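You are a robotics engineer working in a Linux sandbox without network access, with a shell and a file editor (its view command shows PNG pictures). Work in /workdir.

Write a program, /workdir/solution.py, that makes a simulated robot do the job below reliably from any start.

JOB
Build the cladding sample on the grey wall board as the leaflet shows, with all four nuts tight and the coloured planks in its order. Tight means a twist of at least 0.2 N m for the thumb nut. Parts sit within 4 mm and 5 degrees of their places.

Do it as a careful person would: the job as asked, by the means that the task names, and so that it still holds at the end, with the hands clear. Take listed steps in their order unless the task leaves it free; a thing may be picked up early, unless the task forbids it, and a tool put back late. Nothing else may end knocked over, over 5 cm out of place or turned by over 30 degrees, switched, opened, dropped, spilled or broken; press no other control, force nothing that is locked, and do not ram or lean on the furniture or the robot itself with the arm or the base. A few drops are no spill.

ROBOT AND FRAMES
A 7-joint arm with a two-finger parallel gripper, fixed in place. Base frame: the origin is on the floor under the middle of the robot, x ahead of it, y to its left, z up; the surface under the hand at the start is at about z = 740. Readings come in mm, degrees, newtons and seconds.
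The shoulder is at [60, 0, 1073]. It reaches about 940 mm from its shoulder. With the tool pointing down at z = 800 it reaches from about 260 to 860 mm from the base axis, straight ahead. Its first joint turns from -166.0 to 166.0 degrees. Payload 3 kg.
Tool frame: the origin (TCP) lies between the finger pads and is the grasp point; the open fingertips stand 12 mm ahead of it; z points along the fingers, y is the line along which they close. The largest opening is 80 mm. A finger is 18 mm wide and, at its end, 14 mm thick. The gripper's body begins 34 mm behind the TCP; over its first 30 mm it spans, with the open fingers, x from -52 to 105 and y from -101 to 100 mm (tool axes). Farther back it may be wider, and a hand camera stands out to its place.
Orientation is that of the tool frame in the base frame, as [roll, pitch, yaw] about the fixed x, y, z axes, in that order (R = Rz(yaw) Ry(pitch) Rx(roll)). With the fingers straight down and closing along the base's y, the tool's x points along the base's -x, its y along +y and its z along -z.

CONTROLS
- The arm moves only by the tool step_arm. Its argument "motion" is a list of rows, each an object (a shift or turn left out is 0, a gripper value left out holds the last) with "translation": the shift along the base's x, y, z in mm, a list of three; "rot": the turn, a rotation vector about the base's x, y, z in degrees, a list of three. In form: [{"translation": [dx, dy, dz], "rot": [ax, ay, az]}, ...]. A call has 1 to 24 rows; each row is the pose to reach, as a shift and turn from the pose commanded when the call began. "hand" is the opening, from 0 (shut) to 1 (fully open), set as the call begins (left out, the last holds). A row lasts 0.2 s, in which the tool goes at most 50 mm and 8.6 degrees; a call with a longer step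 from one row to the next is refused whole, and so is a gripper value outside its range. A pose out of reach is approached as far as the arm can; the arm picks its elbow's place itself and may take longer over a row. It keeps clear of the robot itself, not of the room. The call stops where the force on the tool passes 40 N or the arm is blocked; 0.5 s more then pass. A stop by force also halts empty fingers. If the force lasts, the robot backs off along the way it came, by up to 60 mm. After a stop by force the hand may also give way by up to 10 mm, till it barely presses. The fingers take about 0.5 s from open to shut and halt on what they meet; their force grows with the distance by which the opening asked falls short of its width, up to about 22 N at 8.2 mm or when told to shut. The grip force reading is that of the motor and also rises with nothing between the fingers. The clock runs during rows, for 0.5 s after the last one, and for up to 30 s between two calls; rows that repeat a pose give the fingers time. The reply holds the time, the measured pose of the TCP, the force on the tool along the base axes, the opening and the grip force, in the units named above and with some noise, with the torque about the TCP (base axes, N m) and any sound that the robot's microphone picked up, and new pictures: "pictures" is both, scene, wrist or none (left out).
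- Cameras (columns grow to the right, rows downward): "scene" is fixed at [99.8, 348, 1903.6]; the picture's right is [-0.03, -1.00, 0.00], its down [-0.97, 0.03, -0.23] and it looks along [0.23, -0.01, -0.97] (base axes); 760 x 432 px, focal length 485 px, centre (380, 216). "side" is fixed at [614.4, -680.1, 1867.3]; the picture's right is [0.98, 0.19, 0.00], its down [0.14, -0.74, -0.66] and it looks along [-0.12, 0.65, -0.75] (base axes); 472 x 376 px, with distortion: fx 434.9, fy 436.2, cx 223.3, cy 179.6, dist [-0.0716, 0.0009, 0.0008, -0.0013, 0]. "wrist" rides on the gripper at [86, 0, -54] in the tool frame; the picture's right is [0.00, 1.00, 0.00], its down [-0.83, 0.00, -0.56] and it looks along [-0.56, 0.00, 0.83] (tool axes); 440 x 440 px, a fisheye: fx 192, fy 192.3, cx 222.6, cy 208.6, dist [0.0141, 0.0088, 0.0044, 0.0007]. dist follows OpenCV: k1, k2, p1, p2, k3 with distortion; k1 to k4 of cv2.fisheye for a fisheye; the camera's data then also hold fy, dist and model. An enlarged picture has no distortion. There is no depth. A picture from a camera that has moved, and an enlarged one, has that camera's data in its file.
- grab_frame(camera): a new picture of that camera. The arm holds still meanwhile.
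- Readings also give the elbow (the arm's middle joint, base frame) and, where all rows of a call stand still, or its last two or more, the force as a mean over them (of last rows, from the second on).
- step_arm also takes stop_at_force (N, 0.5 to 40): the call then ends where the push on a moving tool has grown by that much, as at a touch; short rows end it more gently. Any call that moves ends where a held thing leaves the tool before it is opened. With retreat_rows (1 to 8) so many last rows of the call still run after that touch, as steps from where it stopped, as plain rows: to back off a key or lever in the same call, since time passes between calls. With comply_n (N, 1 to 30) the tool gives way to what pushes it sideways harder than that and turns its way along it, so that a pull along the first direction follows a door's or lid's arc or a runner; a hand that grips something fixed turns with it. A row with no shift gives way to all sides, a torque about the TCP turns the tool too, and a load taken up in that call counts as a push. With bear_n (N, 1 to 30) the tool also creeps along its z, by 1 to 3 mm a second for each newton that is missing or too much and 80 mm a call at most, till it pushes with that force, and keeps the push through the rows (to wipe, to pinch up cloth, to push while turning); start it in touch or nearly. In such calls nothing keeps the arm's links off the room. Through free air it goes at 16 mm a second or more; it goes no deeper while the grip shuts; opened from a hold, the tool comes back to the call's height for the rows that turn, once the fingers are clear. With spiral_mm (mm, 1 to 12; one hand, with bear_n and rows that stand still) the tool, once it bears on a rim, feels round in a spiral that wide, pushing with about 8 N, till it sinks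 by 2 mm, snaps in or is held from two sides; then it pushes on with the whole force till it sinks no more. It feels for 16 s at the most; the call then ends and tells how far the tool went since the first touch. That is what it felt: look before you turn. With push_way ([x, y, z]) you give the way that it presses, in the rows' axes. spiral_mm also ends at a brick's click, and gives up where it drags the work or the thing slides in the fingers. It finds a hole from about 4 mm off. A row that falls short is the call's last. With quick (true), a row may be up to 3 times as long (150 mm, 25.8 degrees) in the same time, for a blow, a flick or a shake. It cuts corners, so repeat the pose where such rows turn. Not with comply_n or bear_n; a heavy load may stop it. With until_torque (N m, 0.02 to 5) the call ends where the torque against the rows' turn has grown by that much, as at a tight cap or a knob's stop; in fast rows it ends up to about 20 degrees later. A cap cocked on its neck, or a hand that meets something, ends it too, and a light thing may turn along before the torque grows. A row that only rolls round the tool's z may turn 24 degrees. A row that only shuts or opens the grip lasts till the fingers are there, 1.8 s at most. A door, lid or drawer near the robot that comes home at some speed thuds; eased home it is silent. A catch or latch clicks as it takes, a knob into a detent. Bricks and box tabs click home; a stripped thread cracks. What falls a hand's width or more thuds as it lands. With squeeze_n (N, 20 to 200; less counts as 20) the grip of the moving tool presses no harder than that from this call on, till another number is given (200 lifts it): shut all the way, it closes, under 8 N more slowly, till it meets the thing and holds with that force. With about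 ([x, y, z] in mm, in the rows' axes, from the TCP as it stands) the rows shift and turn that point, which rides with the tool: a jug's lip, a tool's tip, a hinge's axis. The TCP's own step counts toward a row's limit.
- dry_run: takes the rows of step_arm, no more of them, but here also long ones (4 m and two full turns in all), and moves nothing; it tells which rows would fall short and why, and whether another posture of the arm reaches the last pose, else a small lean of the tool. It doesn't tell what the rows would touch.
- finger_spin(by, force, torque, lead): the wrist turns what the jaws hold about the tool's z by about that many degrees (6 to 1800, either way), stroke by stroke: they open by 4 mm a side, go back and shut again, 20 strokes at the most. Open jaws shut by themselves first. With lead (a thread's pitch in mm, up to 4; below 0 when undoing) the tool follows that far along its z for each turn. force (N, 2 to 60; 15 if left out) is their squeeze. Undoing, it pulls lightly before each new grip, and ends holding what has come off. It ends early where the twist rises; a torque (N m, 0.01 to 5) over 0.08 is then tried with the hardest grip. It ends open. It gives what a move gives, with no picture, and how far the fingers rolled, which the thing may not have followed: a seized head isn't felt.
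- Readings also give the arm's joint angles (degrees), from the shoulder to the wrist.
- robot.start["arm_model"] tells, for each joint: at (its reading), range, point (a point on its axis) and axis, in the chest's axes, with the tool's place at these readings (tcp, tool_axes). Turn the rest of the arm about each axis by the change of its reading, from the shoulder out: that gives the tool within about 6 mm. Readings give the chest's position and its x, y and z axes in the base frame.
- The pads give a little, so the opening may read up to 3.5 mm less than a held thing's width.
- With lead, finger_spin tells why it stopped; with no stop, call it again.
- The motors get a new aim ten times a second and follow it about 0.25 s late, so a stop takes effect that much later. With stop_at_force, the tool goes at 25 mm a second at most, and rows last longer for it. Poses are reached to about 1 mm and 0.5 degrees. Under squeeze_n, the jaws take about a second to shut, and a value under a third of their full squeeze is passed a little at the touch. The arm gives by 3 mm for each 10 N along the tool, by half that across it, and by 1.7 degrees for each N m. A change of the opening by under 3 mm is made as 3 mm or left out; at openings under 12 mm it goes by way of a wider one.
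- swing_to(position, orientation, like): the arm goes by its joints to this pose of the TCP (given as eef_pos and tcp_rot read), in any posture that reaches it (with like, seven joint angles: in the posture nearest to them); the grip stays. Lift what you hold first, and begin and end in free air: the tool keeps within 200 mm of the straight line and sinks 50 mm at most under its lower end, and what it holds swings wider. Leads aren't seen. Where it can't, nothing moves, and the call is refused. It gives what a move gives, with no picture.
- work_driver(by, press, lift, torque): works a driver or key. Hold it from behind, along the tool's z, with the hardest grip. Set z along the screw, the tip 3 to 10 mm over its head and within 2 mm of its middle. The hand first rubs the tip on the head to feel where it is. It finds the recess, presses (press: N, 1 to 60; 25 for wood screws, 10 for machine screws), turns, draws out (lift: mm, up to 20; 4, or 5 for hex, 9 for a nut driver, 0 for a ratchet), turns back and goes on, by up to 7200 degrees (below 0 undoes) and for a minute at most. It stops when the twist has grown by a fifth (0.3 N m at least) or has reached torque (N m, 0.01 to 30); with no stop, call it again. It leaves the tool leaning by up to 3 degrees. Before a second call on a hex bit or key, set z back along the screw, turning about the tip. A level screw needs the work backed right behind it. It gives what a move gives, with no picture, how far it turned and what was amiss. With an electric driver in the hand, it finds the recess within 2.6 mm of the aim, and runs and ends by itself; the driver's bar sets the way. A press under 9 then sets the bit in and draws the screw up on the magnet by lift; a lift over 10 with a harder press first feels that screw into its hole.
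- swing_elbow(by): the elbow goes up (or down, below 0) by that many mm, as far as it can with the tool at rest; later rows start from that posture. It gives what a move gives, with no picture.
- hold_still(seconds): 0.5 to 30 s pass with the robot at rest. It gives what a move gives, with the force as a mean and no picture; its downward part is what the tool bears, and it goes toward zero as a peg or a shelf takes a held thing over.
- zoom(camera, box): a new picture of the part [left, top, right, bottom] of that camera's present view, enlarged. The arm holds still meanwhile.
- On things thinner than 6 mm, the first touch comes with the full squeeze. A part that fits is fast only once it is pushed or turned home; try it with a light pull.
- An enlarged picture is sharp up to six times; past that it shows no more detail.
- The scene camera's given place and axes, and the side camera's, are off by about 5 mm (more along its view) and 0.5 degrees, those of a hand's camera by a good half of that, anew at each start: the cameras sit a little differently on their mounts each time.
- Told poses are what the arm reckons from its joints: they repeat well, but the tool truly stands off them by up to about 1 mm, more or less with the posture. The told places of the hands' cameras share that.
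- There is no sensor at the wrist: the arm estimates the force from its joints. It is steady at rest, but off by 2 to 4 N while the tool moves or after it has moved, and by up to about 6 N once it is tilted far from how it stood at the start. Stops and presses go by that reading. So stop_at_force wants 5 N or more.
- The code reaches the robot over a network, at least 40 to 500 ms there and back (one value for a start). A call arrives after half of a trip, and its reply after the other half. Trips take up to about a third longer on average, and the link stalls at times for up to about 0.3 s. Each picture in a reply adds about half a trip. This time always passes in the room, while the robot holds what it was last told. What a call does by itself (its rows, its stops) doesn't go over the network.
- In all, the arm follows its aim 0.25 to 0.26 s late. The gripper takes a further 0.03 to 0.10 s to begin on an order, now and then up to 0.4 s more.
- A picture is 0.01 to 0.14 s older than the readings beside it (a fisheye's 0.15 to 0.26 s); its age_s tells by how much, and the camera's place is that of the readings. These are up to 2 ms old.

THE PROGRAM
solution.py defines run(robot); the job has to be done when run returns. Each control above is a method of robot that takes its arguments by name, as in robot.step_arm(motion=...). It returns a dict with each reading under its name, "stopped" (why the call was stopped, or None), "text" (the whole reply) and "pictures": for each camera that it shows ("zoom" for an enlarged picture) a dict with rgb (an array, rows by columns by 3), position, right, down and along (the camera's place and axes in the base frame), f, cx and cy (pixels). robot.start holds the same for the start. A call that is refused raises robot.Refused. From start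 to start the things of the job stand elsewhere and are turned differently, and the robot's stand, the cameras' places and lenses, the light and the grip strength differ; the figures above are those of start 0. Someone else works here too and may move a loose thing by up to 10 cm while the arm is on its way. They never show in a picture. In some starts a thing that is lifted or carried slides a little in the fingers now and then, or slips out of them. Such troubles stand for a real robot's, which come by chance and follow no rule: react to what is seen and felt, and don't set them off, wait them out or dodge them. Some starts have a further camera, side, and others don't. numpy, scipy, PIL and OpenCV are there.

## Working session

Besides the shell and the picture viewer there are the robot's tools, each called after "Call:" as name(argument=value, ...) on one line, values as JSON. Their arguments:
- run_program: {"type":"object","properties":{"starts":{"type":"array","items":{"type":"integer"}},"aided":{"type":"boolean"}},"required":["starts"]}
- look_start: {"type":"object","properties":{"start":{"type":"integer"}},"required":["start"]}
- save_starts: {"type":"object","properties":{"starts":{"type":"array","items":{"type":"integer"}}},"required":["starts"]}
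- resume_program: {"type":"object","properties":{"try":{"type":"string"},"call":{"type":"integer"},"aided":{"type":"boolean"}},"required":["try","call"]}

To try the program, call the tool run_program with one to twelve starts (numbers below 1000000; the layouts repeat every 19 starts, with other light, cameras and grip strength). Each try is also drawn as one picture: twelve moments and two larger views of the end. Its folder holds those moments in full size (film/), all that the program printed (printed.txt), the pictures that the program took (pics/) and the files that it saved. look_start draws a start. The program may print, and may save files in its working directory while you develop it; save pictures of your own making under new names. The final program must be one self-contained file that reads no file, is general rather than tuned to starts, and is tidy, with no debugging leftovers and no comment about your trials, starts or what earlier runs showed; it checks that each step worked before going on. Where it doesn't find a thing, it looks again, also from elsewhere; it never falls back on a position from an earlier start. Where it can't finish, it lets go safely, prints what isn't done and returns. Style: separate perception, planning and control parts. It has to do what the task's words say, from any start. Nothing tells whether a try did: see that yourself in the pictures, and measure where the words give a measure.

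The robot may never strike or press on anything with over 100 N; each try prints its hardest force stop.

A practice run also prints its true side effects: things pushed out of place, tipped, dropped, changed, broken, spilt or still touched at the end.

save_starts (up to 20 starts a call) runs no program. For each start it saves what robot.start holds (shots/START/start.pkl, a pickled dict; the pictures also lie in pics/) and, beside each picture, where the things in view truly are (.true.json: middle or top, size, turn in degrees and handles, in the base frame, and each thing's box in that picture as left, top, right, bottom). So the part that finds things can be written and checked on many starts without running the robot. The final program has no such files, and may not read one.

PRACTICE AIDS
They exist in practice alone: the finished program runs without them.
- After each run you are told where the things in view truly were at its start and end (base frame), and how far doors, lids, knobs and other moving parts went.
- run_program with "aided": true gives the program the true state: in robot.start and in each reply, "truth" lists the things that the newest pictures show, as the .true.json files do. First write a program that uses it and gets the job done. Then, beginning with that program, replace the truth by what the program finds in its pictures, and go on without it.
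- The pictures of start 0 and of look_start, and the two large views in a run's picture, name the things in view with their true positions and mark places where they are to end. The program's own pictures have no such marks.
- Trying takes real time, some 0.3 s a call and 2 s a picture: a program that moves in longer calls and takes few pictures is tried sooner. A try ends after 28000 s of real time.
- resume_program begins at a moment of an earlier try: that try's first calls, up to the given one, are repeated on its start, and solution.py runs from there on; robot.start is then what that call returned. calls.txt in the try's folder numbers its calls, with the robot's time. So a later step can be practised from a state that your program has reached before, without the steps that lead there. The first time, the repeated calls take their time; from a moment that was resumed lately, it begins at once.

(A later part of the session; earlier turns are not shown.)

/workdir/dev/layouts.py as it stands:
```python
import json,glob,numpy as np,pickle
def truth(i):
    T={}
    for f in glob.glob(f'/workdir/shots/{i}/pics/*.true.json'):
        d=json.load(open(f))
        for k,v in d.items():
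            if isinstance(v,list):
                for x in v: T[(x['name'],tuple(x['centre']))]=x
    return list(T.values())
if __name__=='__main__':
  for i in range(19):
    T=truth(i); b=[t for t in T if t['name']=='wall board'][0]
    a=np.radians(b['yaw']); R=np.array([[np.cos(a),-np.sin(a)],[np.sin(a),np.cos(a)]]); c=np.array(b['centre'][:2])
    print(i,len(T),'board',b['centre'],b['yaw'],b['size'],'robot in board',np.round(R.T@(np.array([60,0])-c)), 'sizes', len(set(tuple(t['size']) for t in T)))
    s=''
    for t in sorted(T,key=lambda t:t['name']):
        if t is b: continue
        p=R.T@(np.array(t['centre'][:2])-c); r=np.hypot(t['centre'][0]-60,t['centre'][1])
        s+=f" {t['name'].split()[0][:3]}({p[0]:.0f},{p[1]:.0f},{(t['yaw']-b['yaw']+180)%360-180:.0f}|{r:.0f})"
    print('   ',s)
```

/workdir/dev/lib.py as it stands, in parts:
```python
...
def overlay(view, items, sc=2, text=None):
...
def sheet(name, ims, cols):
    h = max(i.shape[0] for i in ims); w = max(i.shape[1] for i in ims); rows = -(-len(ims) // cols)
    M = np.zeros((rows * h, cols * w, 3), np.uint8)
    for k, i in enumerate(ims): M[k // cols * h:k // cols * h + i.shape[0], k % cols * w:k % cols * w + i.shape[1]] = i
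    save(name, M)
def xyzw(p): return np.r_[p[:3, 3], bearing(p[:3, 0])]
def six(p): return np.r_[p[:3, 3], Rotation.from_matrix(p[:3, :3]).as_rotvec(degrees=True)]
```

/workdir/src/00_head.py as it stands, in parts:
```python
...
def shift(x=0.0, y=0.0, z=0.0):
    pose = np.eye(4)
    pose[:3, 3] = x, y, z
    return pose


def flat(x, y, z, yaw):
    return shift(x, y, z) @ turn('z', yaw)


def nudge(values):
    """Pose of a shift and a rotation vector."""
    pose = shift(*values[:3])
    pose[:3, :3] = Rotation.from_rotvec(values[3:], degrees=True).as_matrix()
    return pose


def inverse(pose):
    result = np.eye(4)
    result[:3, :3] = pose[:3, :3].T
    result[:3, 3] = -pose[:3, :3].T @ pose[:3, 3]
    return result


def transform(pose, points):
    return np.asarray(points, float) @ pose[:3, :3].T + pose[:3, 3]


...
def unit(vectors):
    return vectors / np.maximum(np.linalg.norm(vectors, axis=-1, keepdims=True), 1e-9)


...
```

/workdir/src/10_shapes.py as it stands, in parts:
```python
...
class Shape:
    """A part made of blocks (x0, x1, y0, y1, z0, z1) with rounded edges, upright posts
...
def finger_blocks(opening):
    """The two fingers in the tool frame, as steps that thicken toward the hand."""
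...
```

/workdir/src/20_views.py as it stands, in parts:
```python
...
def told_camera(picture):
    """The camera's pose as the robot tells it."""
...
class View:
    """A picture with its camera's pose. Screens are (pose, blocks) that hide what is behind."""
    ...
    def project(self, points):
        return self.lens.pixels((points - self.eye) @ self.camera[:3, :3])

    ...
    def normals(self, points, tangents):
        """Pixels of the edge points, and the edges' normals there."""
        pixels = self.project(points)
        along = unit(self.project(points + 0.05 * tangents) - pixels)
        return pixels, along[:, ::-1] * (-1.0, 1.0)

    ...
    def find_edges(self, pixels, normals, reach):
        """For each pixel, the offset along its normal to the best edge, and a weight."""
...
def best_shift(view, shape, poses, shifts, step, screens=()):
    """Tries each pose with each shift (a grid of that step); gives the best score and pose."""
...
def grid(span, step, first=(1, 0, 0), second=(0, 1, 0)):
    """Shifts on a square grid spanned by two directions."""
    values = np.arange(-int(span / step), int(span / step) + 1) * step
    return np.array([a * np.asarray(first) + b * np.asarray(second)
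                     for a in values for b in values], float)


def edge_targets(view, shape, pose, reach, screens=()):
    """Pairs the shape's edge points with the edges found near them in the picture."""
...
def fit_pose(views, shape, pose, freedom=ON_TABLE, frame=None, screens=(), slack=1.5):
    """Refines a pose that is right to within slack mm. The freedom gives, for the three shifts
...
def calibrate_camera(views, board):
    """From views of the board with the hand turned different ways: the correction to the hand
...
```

View /workdir/pics/a.png

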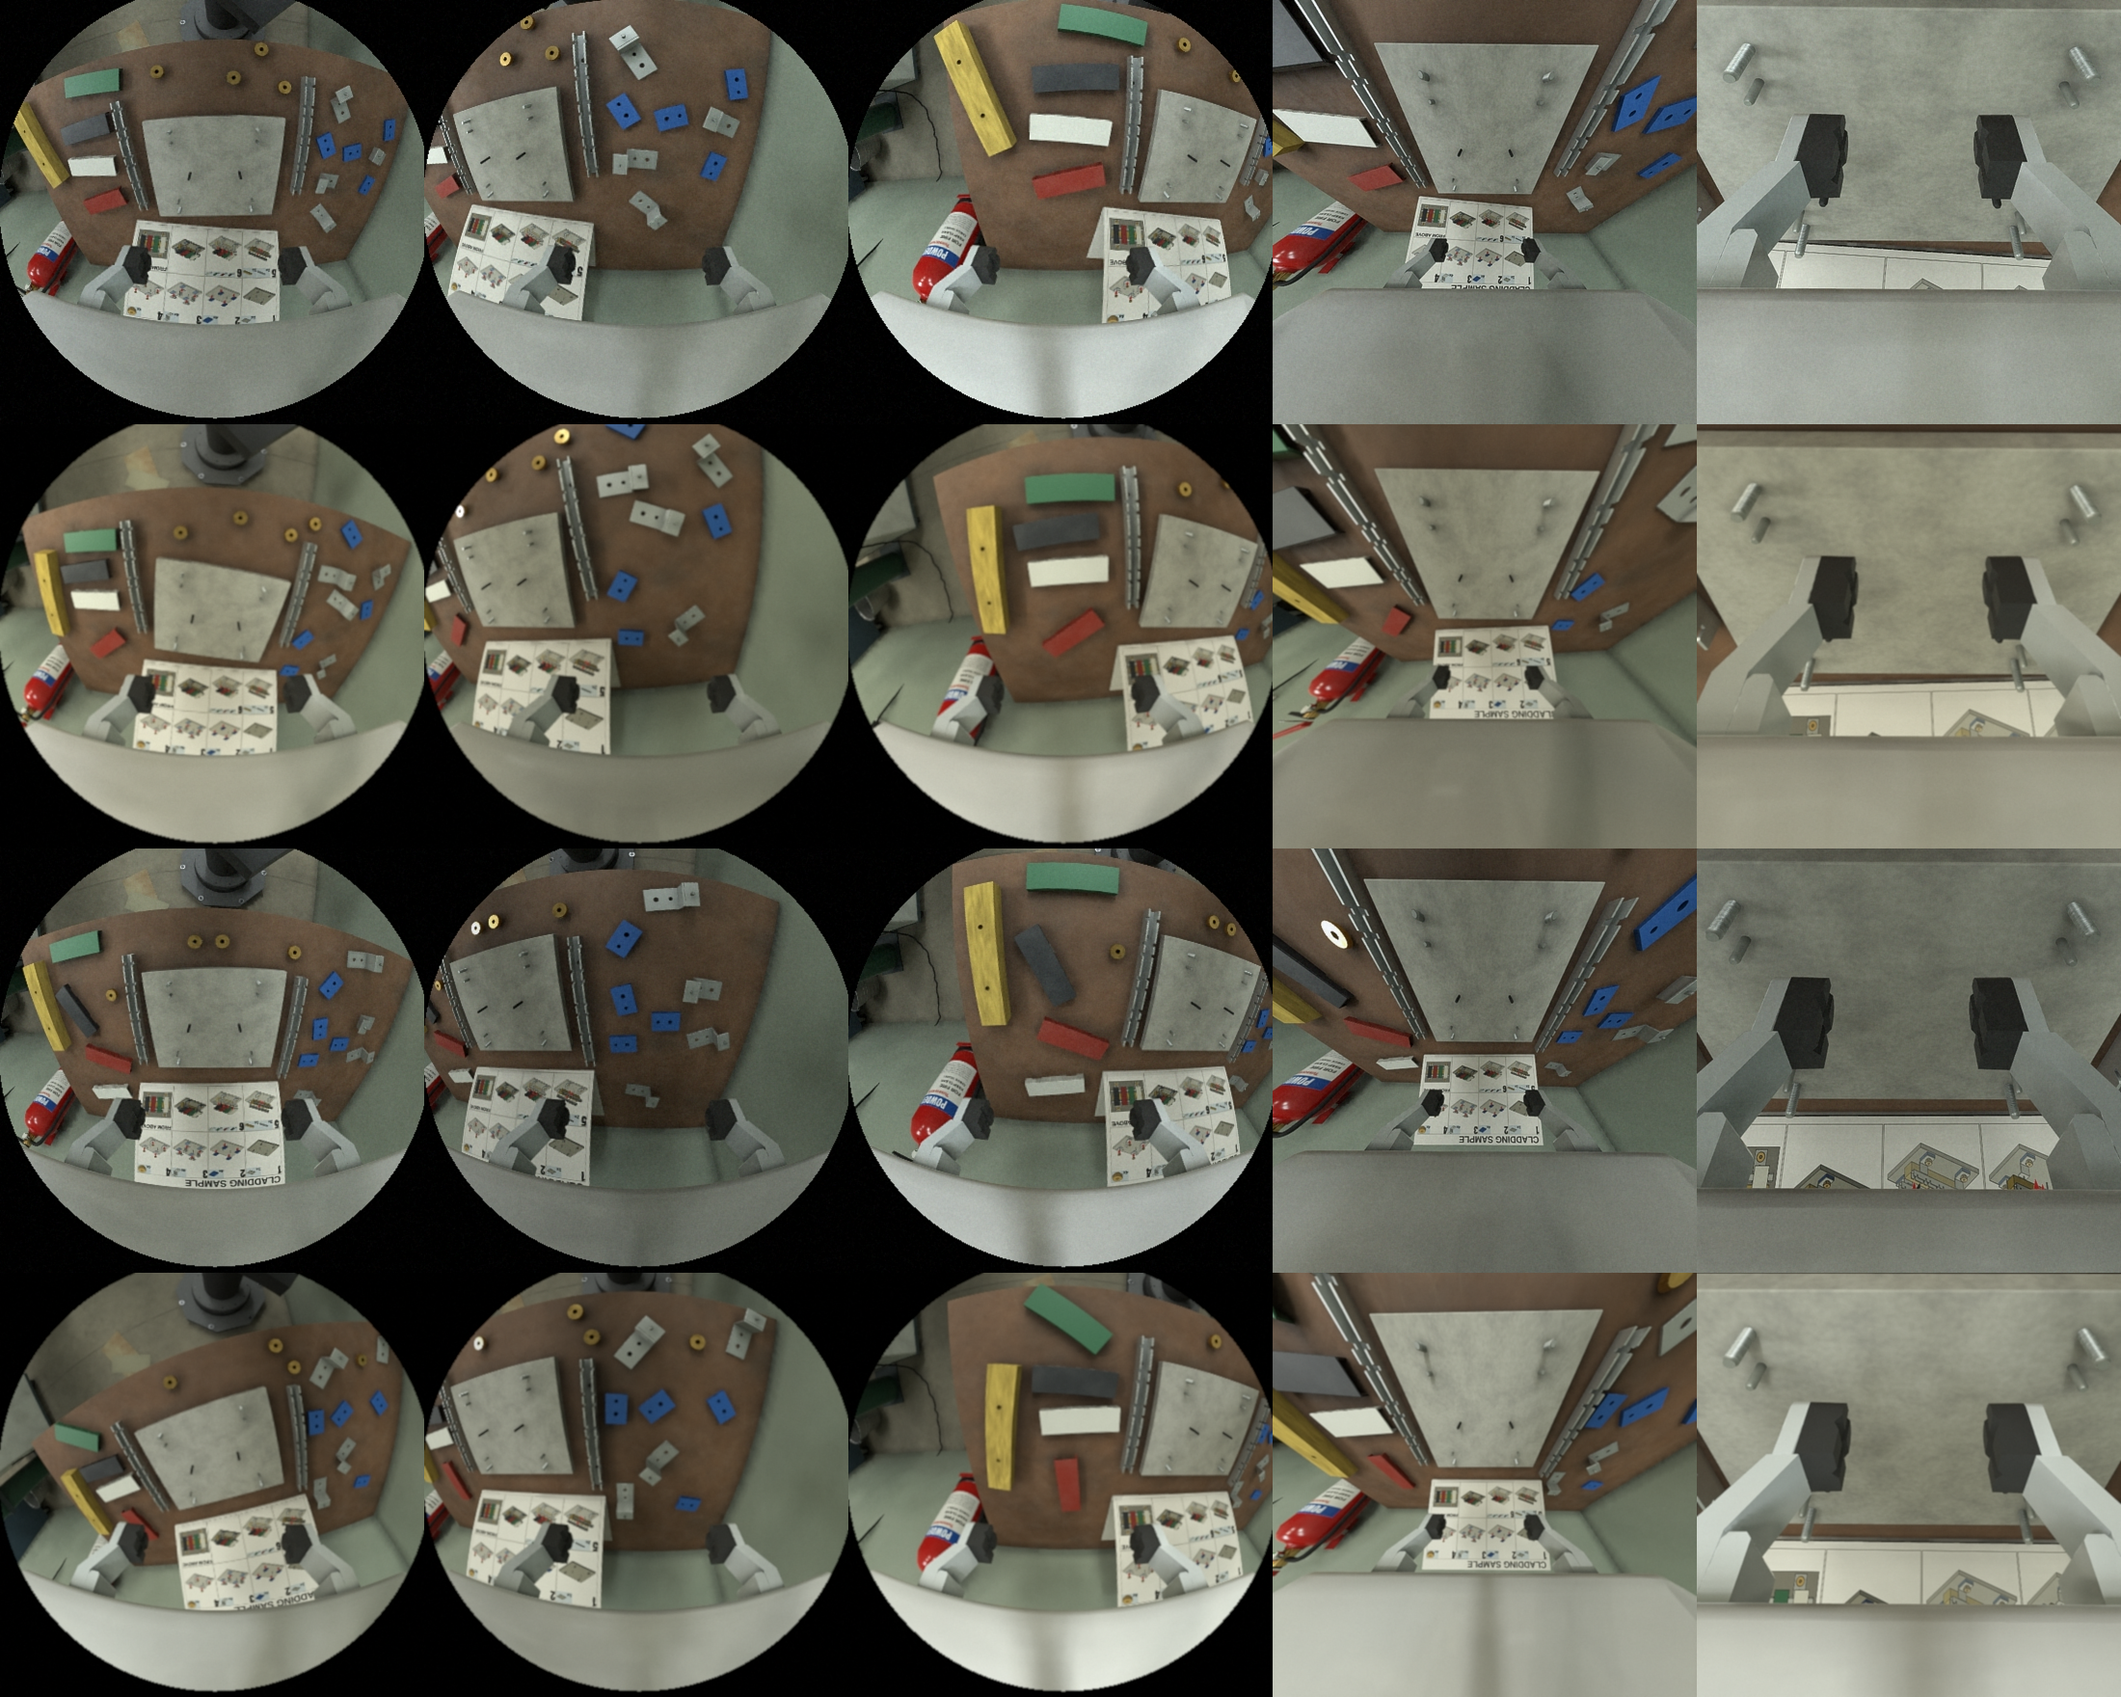

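```bash
cd /workdir; cat > dev/data.py <<'E'
from lib import *
import glob
from layouts import truth
def load(s):
    D=pickle.load(open(sorted(glob.glob(f'/workdir/runs/*_start{s}/data.pkl'))[-1],'rb')); st=D['start']
    tool=shift(*st['eef_pos']); tool[:3,:3]=Rotation.from_euler('xyz',st['tcp_rot'],degrees=True).as_matrix()
    told=inverse(tool)@told_camera(st['pictures']['wrist']); V={}
    for n,p,w,q in D['pics']:
        t=told_camera(p)@inverse(told); v=View(p,told_camera(p),[(t,np.vstack([PALM,finger_blocks(w)]))],t); v.width=w; V.setdefault(n,[]).append(v)
    D['V']=V; D['told']=told; D['T']=truth(s%19)
    return D
def calibrated(s):
    D=load(s); corr,D['board']=calibrate_camera(D['V']['cal'],D['board']); D['corr']=corr
    for n,vs in D['V'].items():
        if n!='cal':
            for v in vs: v.camera=v.camera@corr
    return D
E
cat > dev/t4.py <<'E'
import sys; sys.path.insert(0,'/workdir/dev')
from data import *
ims=[]
for s in range(19,25):
    D=calibrated(s); print(s,six(D['corr']),six(D['told']@D['corr'])[:3],xyzw(D['board']),[round(fit_pose([v],BOARD,D['board']).support,2) for v in D['V']['cal']])
    for v in D['V']['fingers'][1:]:
        h=v.width/2; sh=Shape([(-9,9,h,h+10,-6,12),(-9,9,-h-10,-h,-6,12)],spacing=1); v.screens=[]
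        if s in (20,21): ims.append(overlay(v,[(sh,v.tool)],2,str(v.width)))
sheet('pics/a.png',[i[100:700] for i in ims],2)
E
python3 dev/t4.py
```

```text
19 [-0.87  1.55 -3.16  0.17 -0.   -0.25] [ 87.99  -1.36 -58.09] [453.16 369.56 760.   -45.14] [0.91, 0.91, 0.92, 0.9, 0.93, 0.94, 0.92]
20 [-3.46 -1.14 -1.34  0.23 -0.24  0.09] [ 86.1   -3.65 -55.07] [461.43 442.47 760.   -52.5 ] [0.89, 0.89, 0.87, 0.91, 0.92, 0.92, 0.91]
21 [ 0.05 -0.1  -1.01  0.06  0.14 -0.05] [ 88.05  -0.35 -55.38] [473.14 388.34 760.   -42.97] [0.9, 0.91, 0.9, 0.88, 0.92, 0.94, 0.91]
22 [-2.36 -0.63  1.23  0.41  0.32 -0.09] [ 87.03  -1.06 -53.32] [436.68 437.46 760.   -41.39] [0.9, 0.93, 0.89, 0.87, 0.9, 0.91, 0.88]
23 [ 0.52  0.8   5.64 -0.15 -0.03 -0.32] [ 81.97  -0.84 -50.38] [435.96 404.18 760.   -42.1 ] [0.91, 0.93, 0.91, 0.91, 0.93, 0.91, 0.93]
24 [-1.07  0.59  4.32  0.32  0.07 -0.36] [ 82.58   0.12 -51.56] [573.98 264.86 760.   -43.55] [0.89, 0.88, 0.91, 0.9, 0.89, 0.89, 0.83]
```

View /workdir/pics/a.png

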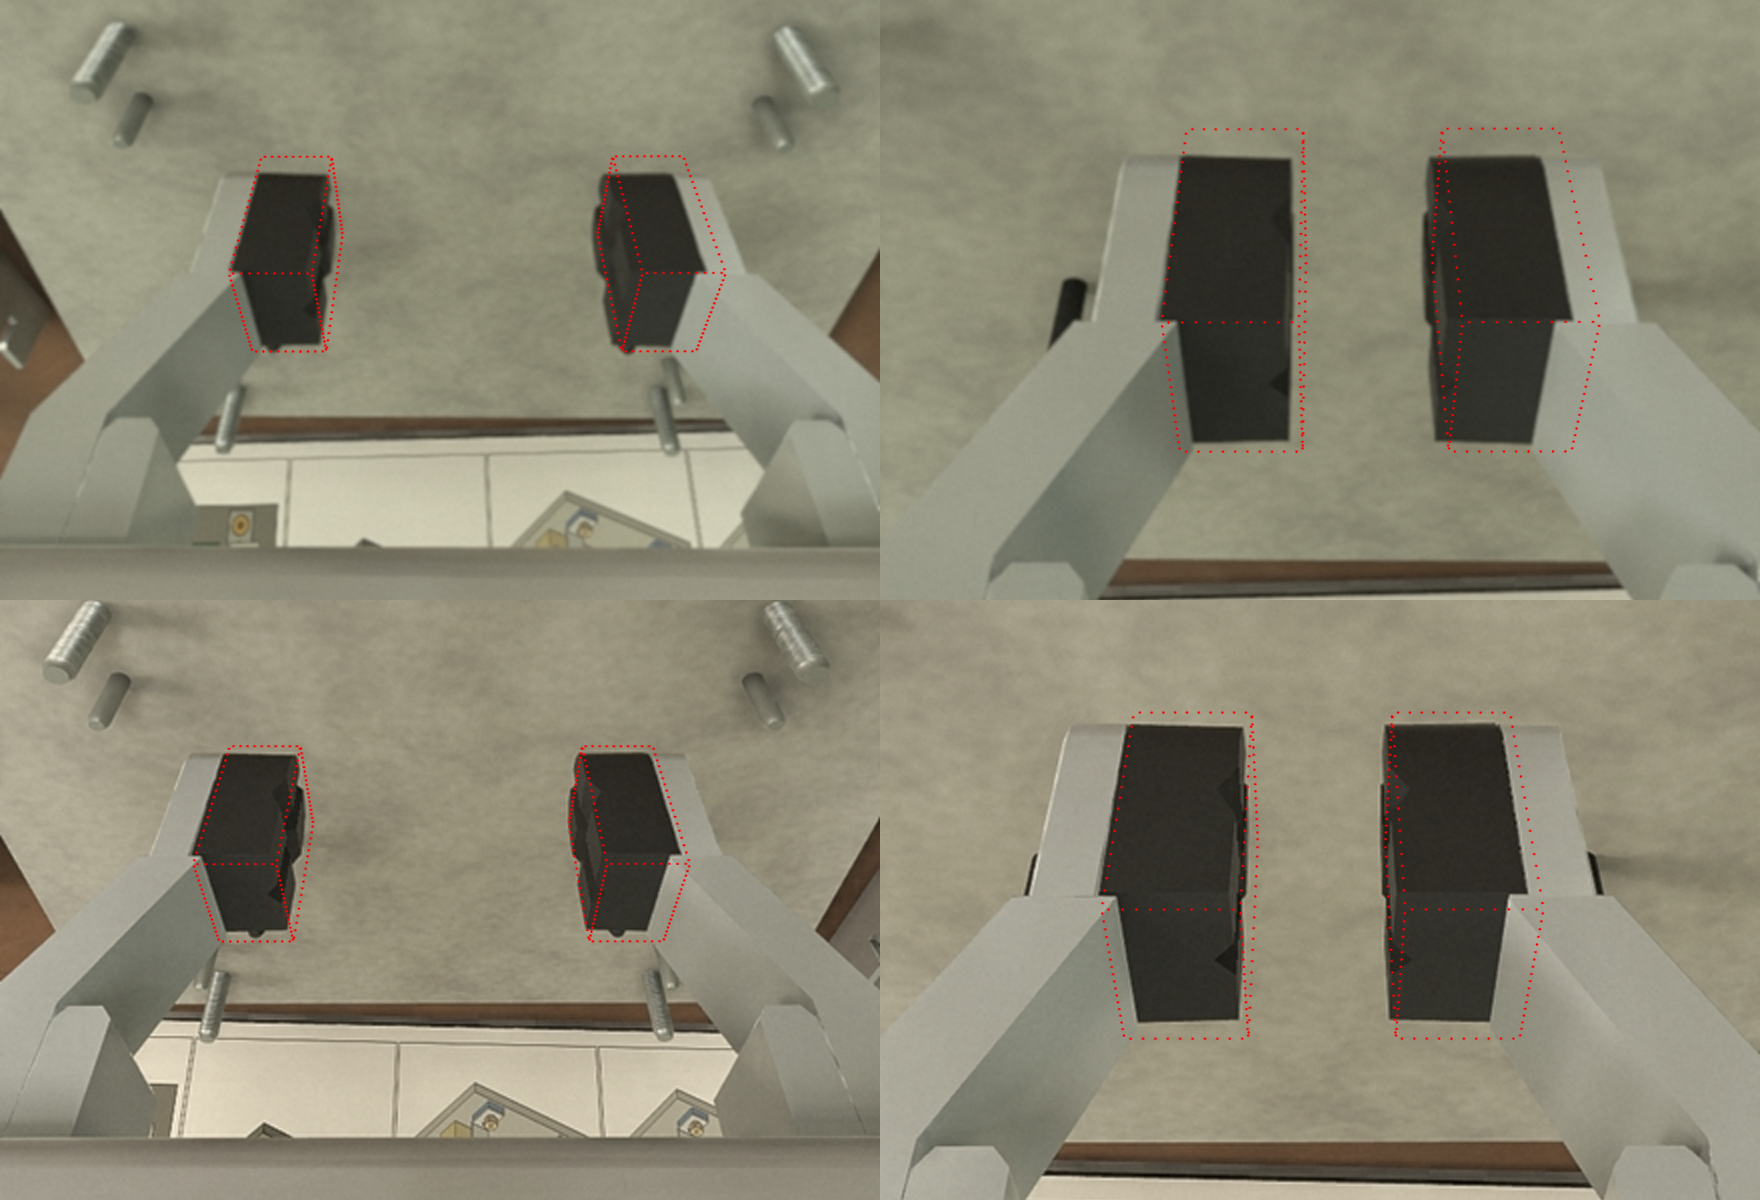

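```bash
cd /workdir; cat > dev/t5.py <<'E'
import sys; sys.path.insert(0,'/workdir/dev')
from data import *
class Lines:
    def __init__(s,segs,n=10):
        t=(np.arange(n)[:,None]+.5)/n; a=np.array([g[0] for g in segs],float); b=np.array([g[1] for g in segs],float)
        s.p=np.vstack([i+(j-i)*t for i,j in zip(a,b)]); s.t=np.repeat(unit(b-a),n,0); s.middle=s.p.mean(0); s.radius=40
    def outline(s,eye): return s.p,s.t
def pads(width,d):
    w,t,t2,z0,z1=d; h=width/2; S=[]
    for k in(-1,1):
        S+=[((w,k*(h+2),z1),(w,k*(h+t-1),z1)),((w,k*(h+t),z0+1.5),(w,k*(h+t),z1-1.5)),((-w,k*(h+2),z0),(-w,k*(h+t2-1),z0)),((-w+1,k*(h+t2),z0),(w-3,k*(h+t2),z0))]
    return Lines(S)
DS=[calibrated(s) for s in range(19,25)]
d0=np.array([8.8,9.2,8.6,-6.3,11.])
for D in DS:
    for v in D['V']['cal']+D['V']['fingers']: v.c0=v.camera.copy()
    for v in D['V']['fingers']: v.screens=[]
def setup(x):
    d=x[:5]; out=[]
    for k,D in enumerate(DS):
        y=x[5+9*k:14+9*k]; C=nudge(y[:6]); B=D['board']@flat(y[6],y[7],0,y[8])
        for v in D['V']['cal']: v.camera=v.c0@C; out.append((v,BOARD,B,.25))
        for v in D['V']['fingers']: v.camera=v.c0@C; out.append((v,pads(v.width,d),v.tool,1.))
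    return out
x=np.r_[d0,np.zeros(54)]
for it,reach in enumerate((14,8,4,3)):
    S=setup(x); T=[]
    for v,sh,p,wt in S:
        if sh is BOARD: T.append(edge_targets(v,sh,fit_pose([v],sh,p).pose,2.5))
        else:
            if it==0: p=best_shift(v,sh,[p],grid(3,.3,p[:3,1],v.camera[:3,1]),.3)[1]
            px,n=v.normals(transform(p,sh.p),sh.t@p[:3,:3].T); o,w=v.find_edges(px,n,min(reach,6)); T.append((None,px+n*o[:,None],n,w))
    def res(x):
        return np.concatenate([((v.project(transform(p,sh.p if t[0] is None else t[0]))-t[1])*t[2]).sum(1)*t[3]*wt for (v,sh,p,wt),t in zip(setup(x),T)])
    x=least_squares(res,x,loss='cauchy',f_scale=max(.5,reach/5),max_nfev=8).x
    print(x[:5],np.median(abs(res(x))))
ims=[]
for k,D in enumerate(DS): print(x[5+9*k:14+9*k],xyzw(D['board']@flat(*x[11+9*k:13+9*k],0,x[13+9*k])),[t['centre'] for t in D['T'] if 'board' in t['name']])
S=setup(x)
for (v,sh,p,wt),t in zip(S,T):
    if sh is not BOARD:
        r=((v.project(transform(p,sh.p))-t[1])*t[2]).sum(1); print(np.median(r.reshape(8,10),1),end=' | ' if v.width>20 else '\n')
sheet('pics/a.png',[overlay(v,[(sh,p)],2)[150:650] for v,sh,p,wt in S[17:20]+S[47:50]],3)
E
python3 dev/t5.py
```

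```text
[ 8.37  9.56  8.09 -5.35 10.24] 0.07425923742617924
[ 8.36  9.55  8.09 -5.37 10.25] 0.07616445658749836
[ 8.37  9.55  8.1  -5.34 10.26] 0.07497168260502586
[ 8.37  9.55  8.1  -5.33 10.28] 0.07387637025814038
[ 1.64  1.73  0.98  0.38 -0.34  0.02  0.18  0.16 -0.25] [453.4  369.55 760.   -45.39] [[455.0, 371.0, 767.0]]
[ 1.31 -1.46 -0.92 -0.33 -0.22 -0.09  0.07 -0.16 -0.07] [461.35 442.32 760.   -52.57] [[460.0, 444.0, 767.0]]
[ 1.1   1.72  1.    0.38 -0.24  0.04  0.16  0.16 -0.18] [473.37 388.35 760.   -43.15] [[474.0, 389.0, 767.0]]
[-1.15  0.93 -0.04  0.12  0.16  0.09  0.07  0.13  0.07] [436.82 437.51 760.   -41.32] [[438.0, 436.0, 767.0]]
[ 2.6   0.01  0.54  0.09 -0.55  0.02  0.26 -0.07 -0.4 ] [436.11 403.95 760.   -42.49] [[436.0, 406.0, 767.0]]
[-0.59 -0.99 -0.6  -0.23  0.07  0.05  0.05 -0.17  0.03] [573.91 264.7  760.   -43.51] [[573.0, 264.0, 767.0]]
[ 0.39 -0.03  0.31  0.21 -0.28 -0.04  0.07 -0.07] | [ 0.23  0.22  0.3   0.38  0.44 -0.35  0.21  0.02] | [ 0.38  0.13  0.15 -0.05  0.65 -0.03  0.34  0.03]
[ 0.47 -0.48 -0.11 -0.19 -0.66  0.34  0.36  0.21] | [ 0.42 -0.   -0.06  0.05 -0.1  -0.08  0.06  0.  ] | [ 0.36 -0.17  0.02  0.05  0.35  0.01  0.26  0.16]
[ 0.35 -0.07  0.02  0.05 -0.15  0.01  0.08 -0.12] | [ 0.34  0.24  0.48  0.28  0.32 -0.28  0.32 -0.01] | [ 0.44  0.11  0.15  0.14  0.47 -0.07  0.24 -0.08]
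[-0.23 -0.25 -0.57 -0.51 -0.4  -0.17 -0.29 -0.54] | [-0.07  0.09 -0.47 -0.24 -0.17 -0.3  -0.71 -0.28] | [-0.2  -0.   -0.5  -0.02  0.06  0.19 -0.43  0.27]
[ 0.69 -0.18  0.92  0.62  0.31 -0.04  0.4   0.07] | [ 1.22  0.13  1.66  0.75  0.48 -0.15  0.73  0.08] | [ 0.99 -0.02  1.3   0.05  0.65  0.42  0.2  -0.06]
[ 0.09 -0.15 -0.2  -0.14 -0.46  0.08 -0.22 -0.29] | [-0.19 -0.09 -0.15 -0.09 -0.14 -0.06 -0.47 -0.05] | [-0.03 -0.44 -0.16 -0.12  0.27  0.22 -0.3   0.33]
```

View /workdir/pics/a.png

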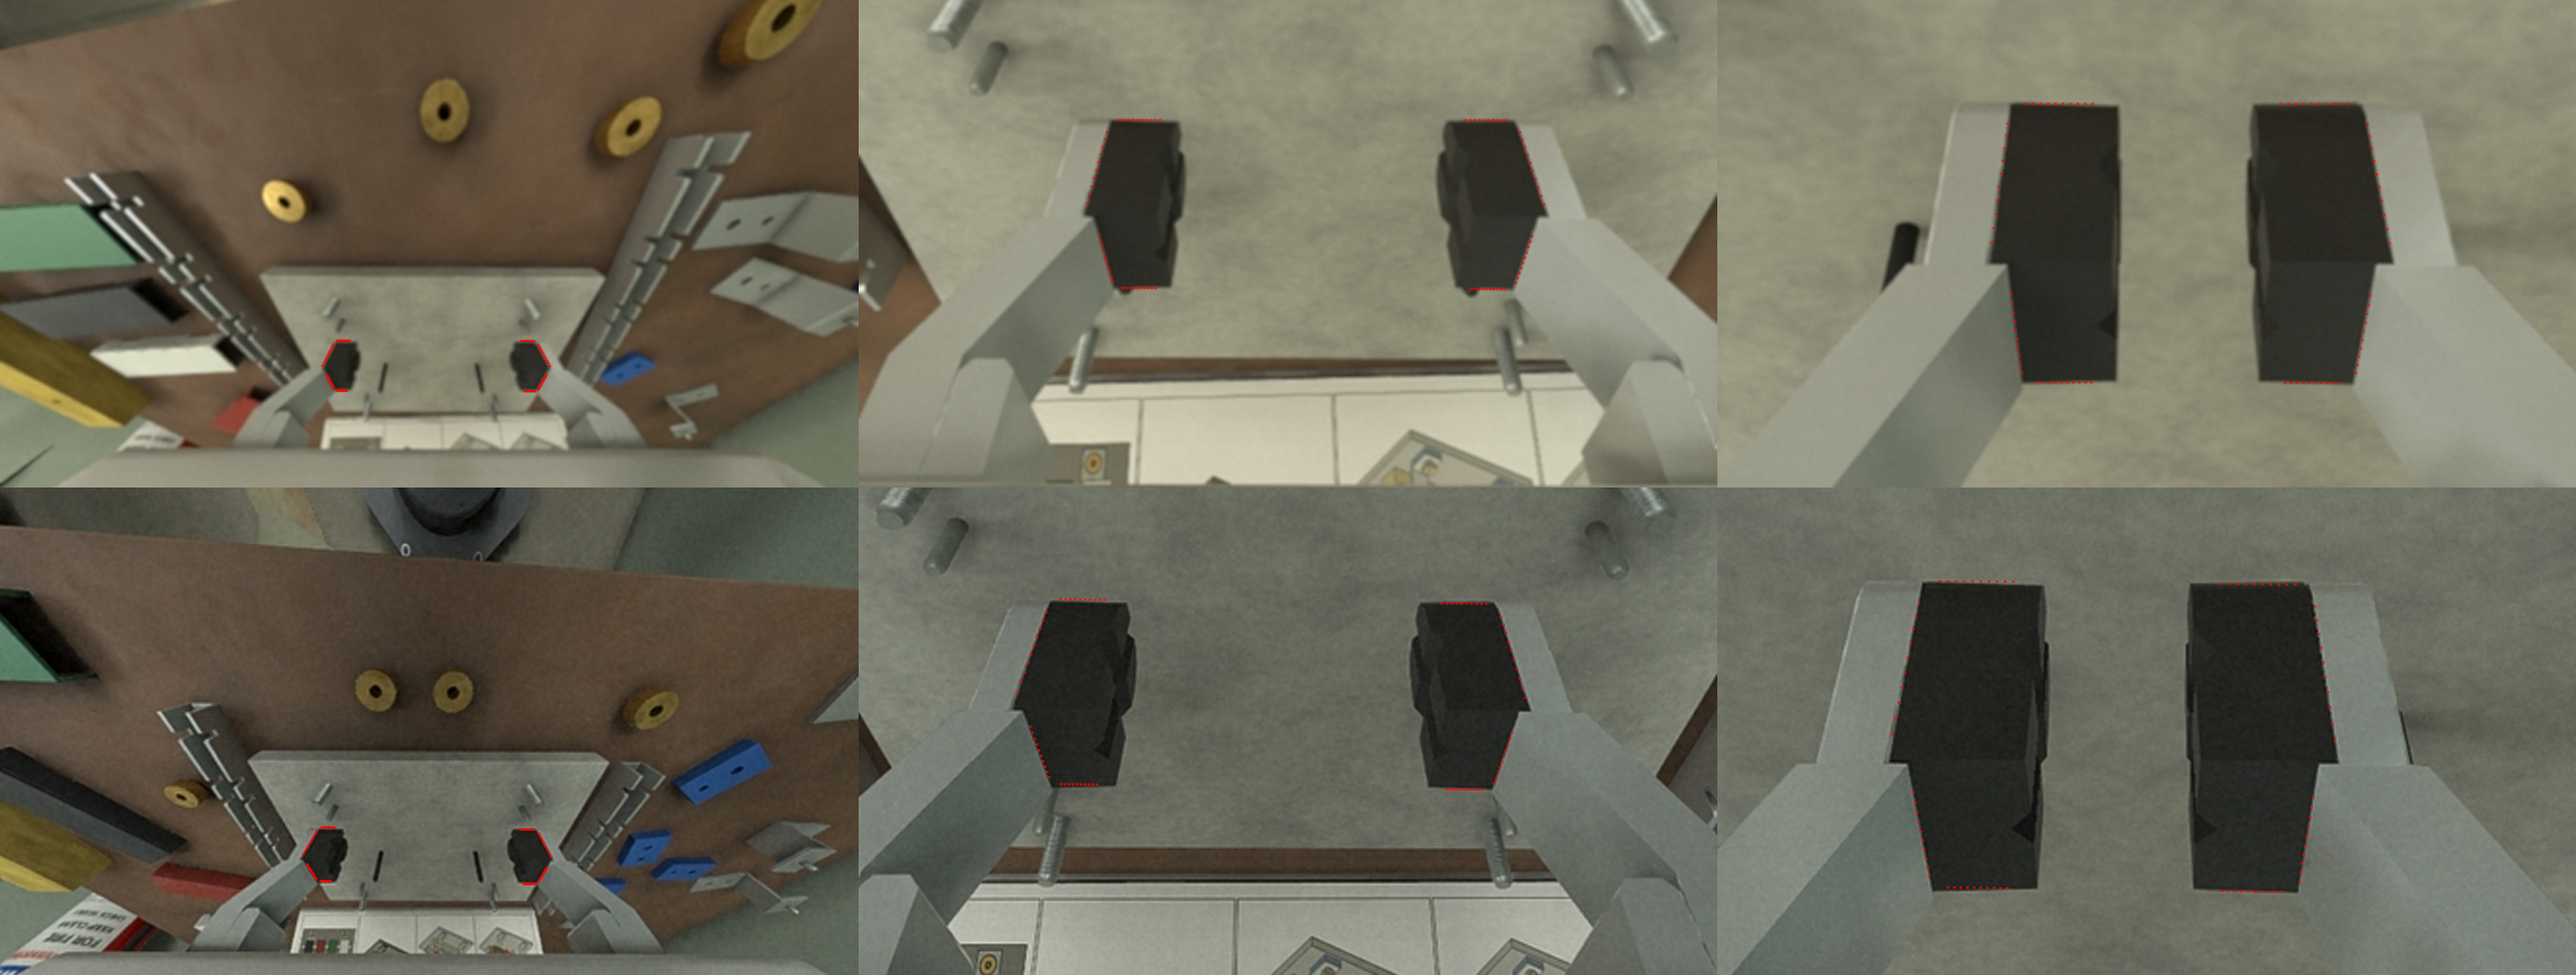

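```bash
cd /workdir; cat > dev/t5.py <<'E'
import sys; sys.path.insert(0,'/workdir/dev')
from data import *
class Lines:
    def __init__(s,segs,n=10):
        t=(np.arange(n)[:,None]+.5)/n; a=np.array([g[0] for g in segs],float); b=np.array([g[1] for g in segs],float)
        s.p=np.vstack([i+(j-i)*t for i,j in zip(a,b)]); s.t=np.repeat(unit(b-a),n,0); s.middle=s.p.mean(0); s.radius=40
    def outline(s,eye): return s.p,s.t
def pads(width,d):
    w,t,t2,z0,z1=d; h=width/2; S=[]
    for k in(-1,1):
        S+=[((w,k*(h+2),z1),(w,k*(h+t-1),z1)),((w,k*(h+t),z0+1.5),(w,k*(h+t),z1-1.5)),((-w,k*(h+2),z0),(-w,k*(h+t2-1),z0)),((-w+1,k*(h+t2),z0),(w-3,k*(h+t2),z0))]
    return Lines(S)
DS=[calibrated(s) for s in range(19,25)]
d0=np.array([8.4,9.55,8.1,-5.3,10.3])
for D in DS:
    for v in D['V']['fingers']: v.screens=[]
def setup(x):
    return [(v,pads(v.width,x[:5]),v.tool@flat(*x[5+4*k:9+4*k])) for k,D in enumerate(DS) for v in D['V']['fingers']]
x=np.r_[d0,np.zeros(24)]
for it,reach in enumerate((6,6,4,3)):
    S=setup(x); T=[]
    for v,sh,p in S:
        if it==0: p=best_shift(v,sh,[p],grid(3,.3,p[:3,1],v.camera[:3,1]),.3)[1]
        px,n=v.normals(transform(p,sh.p),sh.t@p[:3,:3].T); o,w=v.find_edges(px,n,reach); T.append((None,px+n*o[:,None],n,w))
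    def res(x):
        return np.concatenate([((v.project(transform(p,sh.p))-t[1])*t[2]).sum(1)*t[3] for (v,sh,p),t in zip(setup(x),T)]+[x[5:].reshape(-1,4)[:,:3].mean(0)*2])
    x=least_squares(res,x,loss='cauchy',f_scale=max(.5,reach/5),max_nfev=20).x
    print(x[:5],np.median(abs(res(x))))
print(x[5:].reshape(-1,4))
for (v,sh,p),t in zip(setup(x),T):
    r=((v.project(transform(p,sh.p))-t[1])*t[2]).sum(1); print(np.median(r.reshape(8,10),1).round(1),end=' | ' if v.width>20 else '\n')
for D in DS:
    print([tuple(xyzw(inverse(D['board'])@fit_pose([v],BOARD,D['board'],(9,9,9,0,0,9)).pose).round(1).tolist()) for v in D['V']['cal']])
print([np.round(q) for n,p,w,q in DS[0]['pics'] if n=='cal'])
E
python3 dev/t5.py
```

```text
[ 8.32  9.52  8.06 -5.51 10.14] 0.15310976618963726
[ 8.34  9.52  8.06 -5.51 10.13] 0.149761888920585
[ 8.34  9.52  8.06 -5.51 10.12] 0.1487881618251546
[ 8.33  9.51  8.05 -5.51 10.11] 0.14655054161824313
[[ 1.85 -1.07 -0.44 -0.22]
 [-1.33 -1.01  0.58  0.16]
 [ 1.87 -0.68 -0.43 -0.25]
 [ 0.78  0.95  0.46 -0.02]
 [ 0.38 -1.74 -0.58 -0.6 ]
 [-0.85  0.52  0.42  0.05]]
[ 0.1 -0.1  0.  -0.1 -0.3  0.1 -0.3 -0.1] | [ 0.  -0.  -0.1  0.  -0.  -0.1 -0.3  0.1] | [ 0.1 -0.1 -0.1 -0.   0.4 -0.  -0.   0.1]
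[ 0.4 -0.5 -0.3 -0.3 -0.7  0.3  0.3  0. ] | [ 0.3  0.  -0.2  0.  -0.2 -0.2 -0.  -0.2] | [ 0.3  0.1 -0.3  0.3  0.3 -0.1  0.1 -0. ]
[ 0.3 -0.1 -0.1 -0.2 -0.2  0.1 -0.  -0.1] | [ 0.   0.1  0.1 -0.   0.3 -0.1 -0.2  0.1] | [ 0.3 -0.1 -0.1  0.2  0.1 -0.1 -0.  -0. ]
[ 0.2 -0.3 -0.4 -0.4 -0.2 -0.1  0.  -0.3] | [ 0.1  0.1 -0.1 -0.1 -0.  -0.2 -0.3 -0.1] | [ 0.1  0.1 -0.2  0.1  0.1  0.2 -0.4  0.2]
[ 0.1 -0.1  0.3  0.  -0.1  0.1 -0.  -0.1] | [ 0.1  0.   0.3  0.  -0.1 -0.1 -0.1  0. ] | [-0.1 -0.3 -0.1  0.   0.4  0.   0.   0.2]
[ 0.2 -0.1 -0.2 -0.  -0.4  0.1 -0.1 -0.2] | [ 0.2  0.  -0.   0.   0.2 -0.1 -0.1 -0. ] | [ 0.1 -0.2 -0.1  0.1  0.4  0.  -0.3  0.1]
[(-0.0, -0.1, 0.1, 0.1), (0.2, 0.4, 0.3, 0.0), (0.2, -0.1, -0.3, -0.1), (-0.4, -0.2, 0.1, 0.1), (-0.1, 0.2, 0.1, -0.0), (-0.1, -0.3, -0.0, -0.0), (0.2, 0.3, 0.2, -0.0)]
[(0.1, -0.4, 0.2, 0.1), (-0.2, -0.1, -0.1, -0.0), (-0.1, 0.2, -0.0, -0.1), (0.1, 0.1, -0.1, 0.1), (0.3, -0.7, -0.4, 0.1), (-0.2, 0.3, 0.5, -0.0), (0.2, -0.0, -0.3, -0.0)]
[(-0.0, -0.0, 0.1, 0.1), (0.3, 0.2, 0.4, 0.0), (0.0, -0.0, -0.2, -0.1), (-0.2, -0.2, -0.3, 0.1), (-0.1, 0.1, 0.3, -0.0), (-0.1, -0.0, 0.1, -0.0), (0.1, 0.1, 0.2, -0.0)]
[(-0.0, -0.1, 0.5, 0.3), (0.1, 0.4, 0.2, 0.0), (0.1, 0.0, 0.2, -0.0), (0.1, -0.2, -0.6, 0.1), (-0.0, -0.1, -0.1, -0.0), (0.1, 0.1, -0.2, -0.0), (-0.0, -0.2, 0.2, 0.0)]
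[(0.1, -0.0, 0.2, 0.1), (0.2, -0.0, 0.7, -0.0), (0.2, -0.2, -0.5, -0.1), (-0.3, 0.1, 0.2, 0.1), (-0.2, 0.1, 0.1, -0.0), (-0.0, 0.2, -0.0, -0.0), (0.2, 0.2, -0.0, -0.0)]
[(0.3, 0.2, 0.3, 0.1), (-0.1, 0.0, 0.0, 0.0), (0.1, -0.1, 0.1, -0.0), (0.2, -0.1, -0.3, -0.0), (-0.1, 0.0, -0.1, -0.0), (-0.1, 0.2, 0.3, -0.0), (-0.3, -0.2, 0.3, 0.0)]
[array([ 47.,   3., -10., 132.,   1.,  45.,  83.]), array([ 45.,  12.,  -4., 131.,   2.,  37.,  42.]), array([ 42.,   5.,   1., 127.,  -0.,  48.,   0.]), array([ 46.,  12.,  -3., 136.,   1.,  32.,  -1.]), array([ 42.,  12.,   3., 131.,  -1.,  37., -42.]), array([ 40.,   3.,  10., 133.,  -1.,  44., -83.]), array([  46.,  -18.,    6.,  158.,    3.,   40., -154.])]
```

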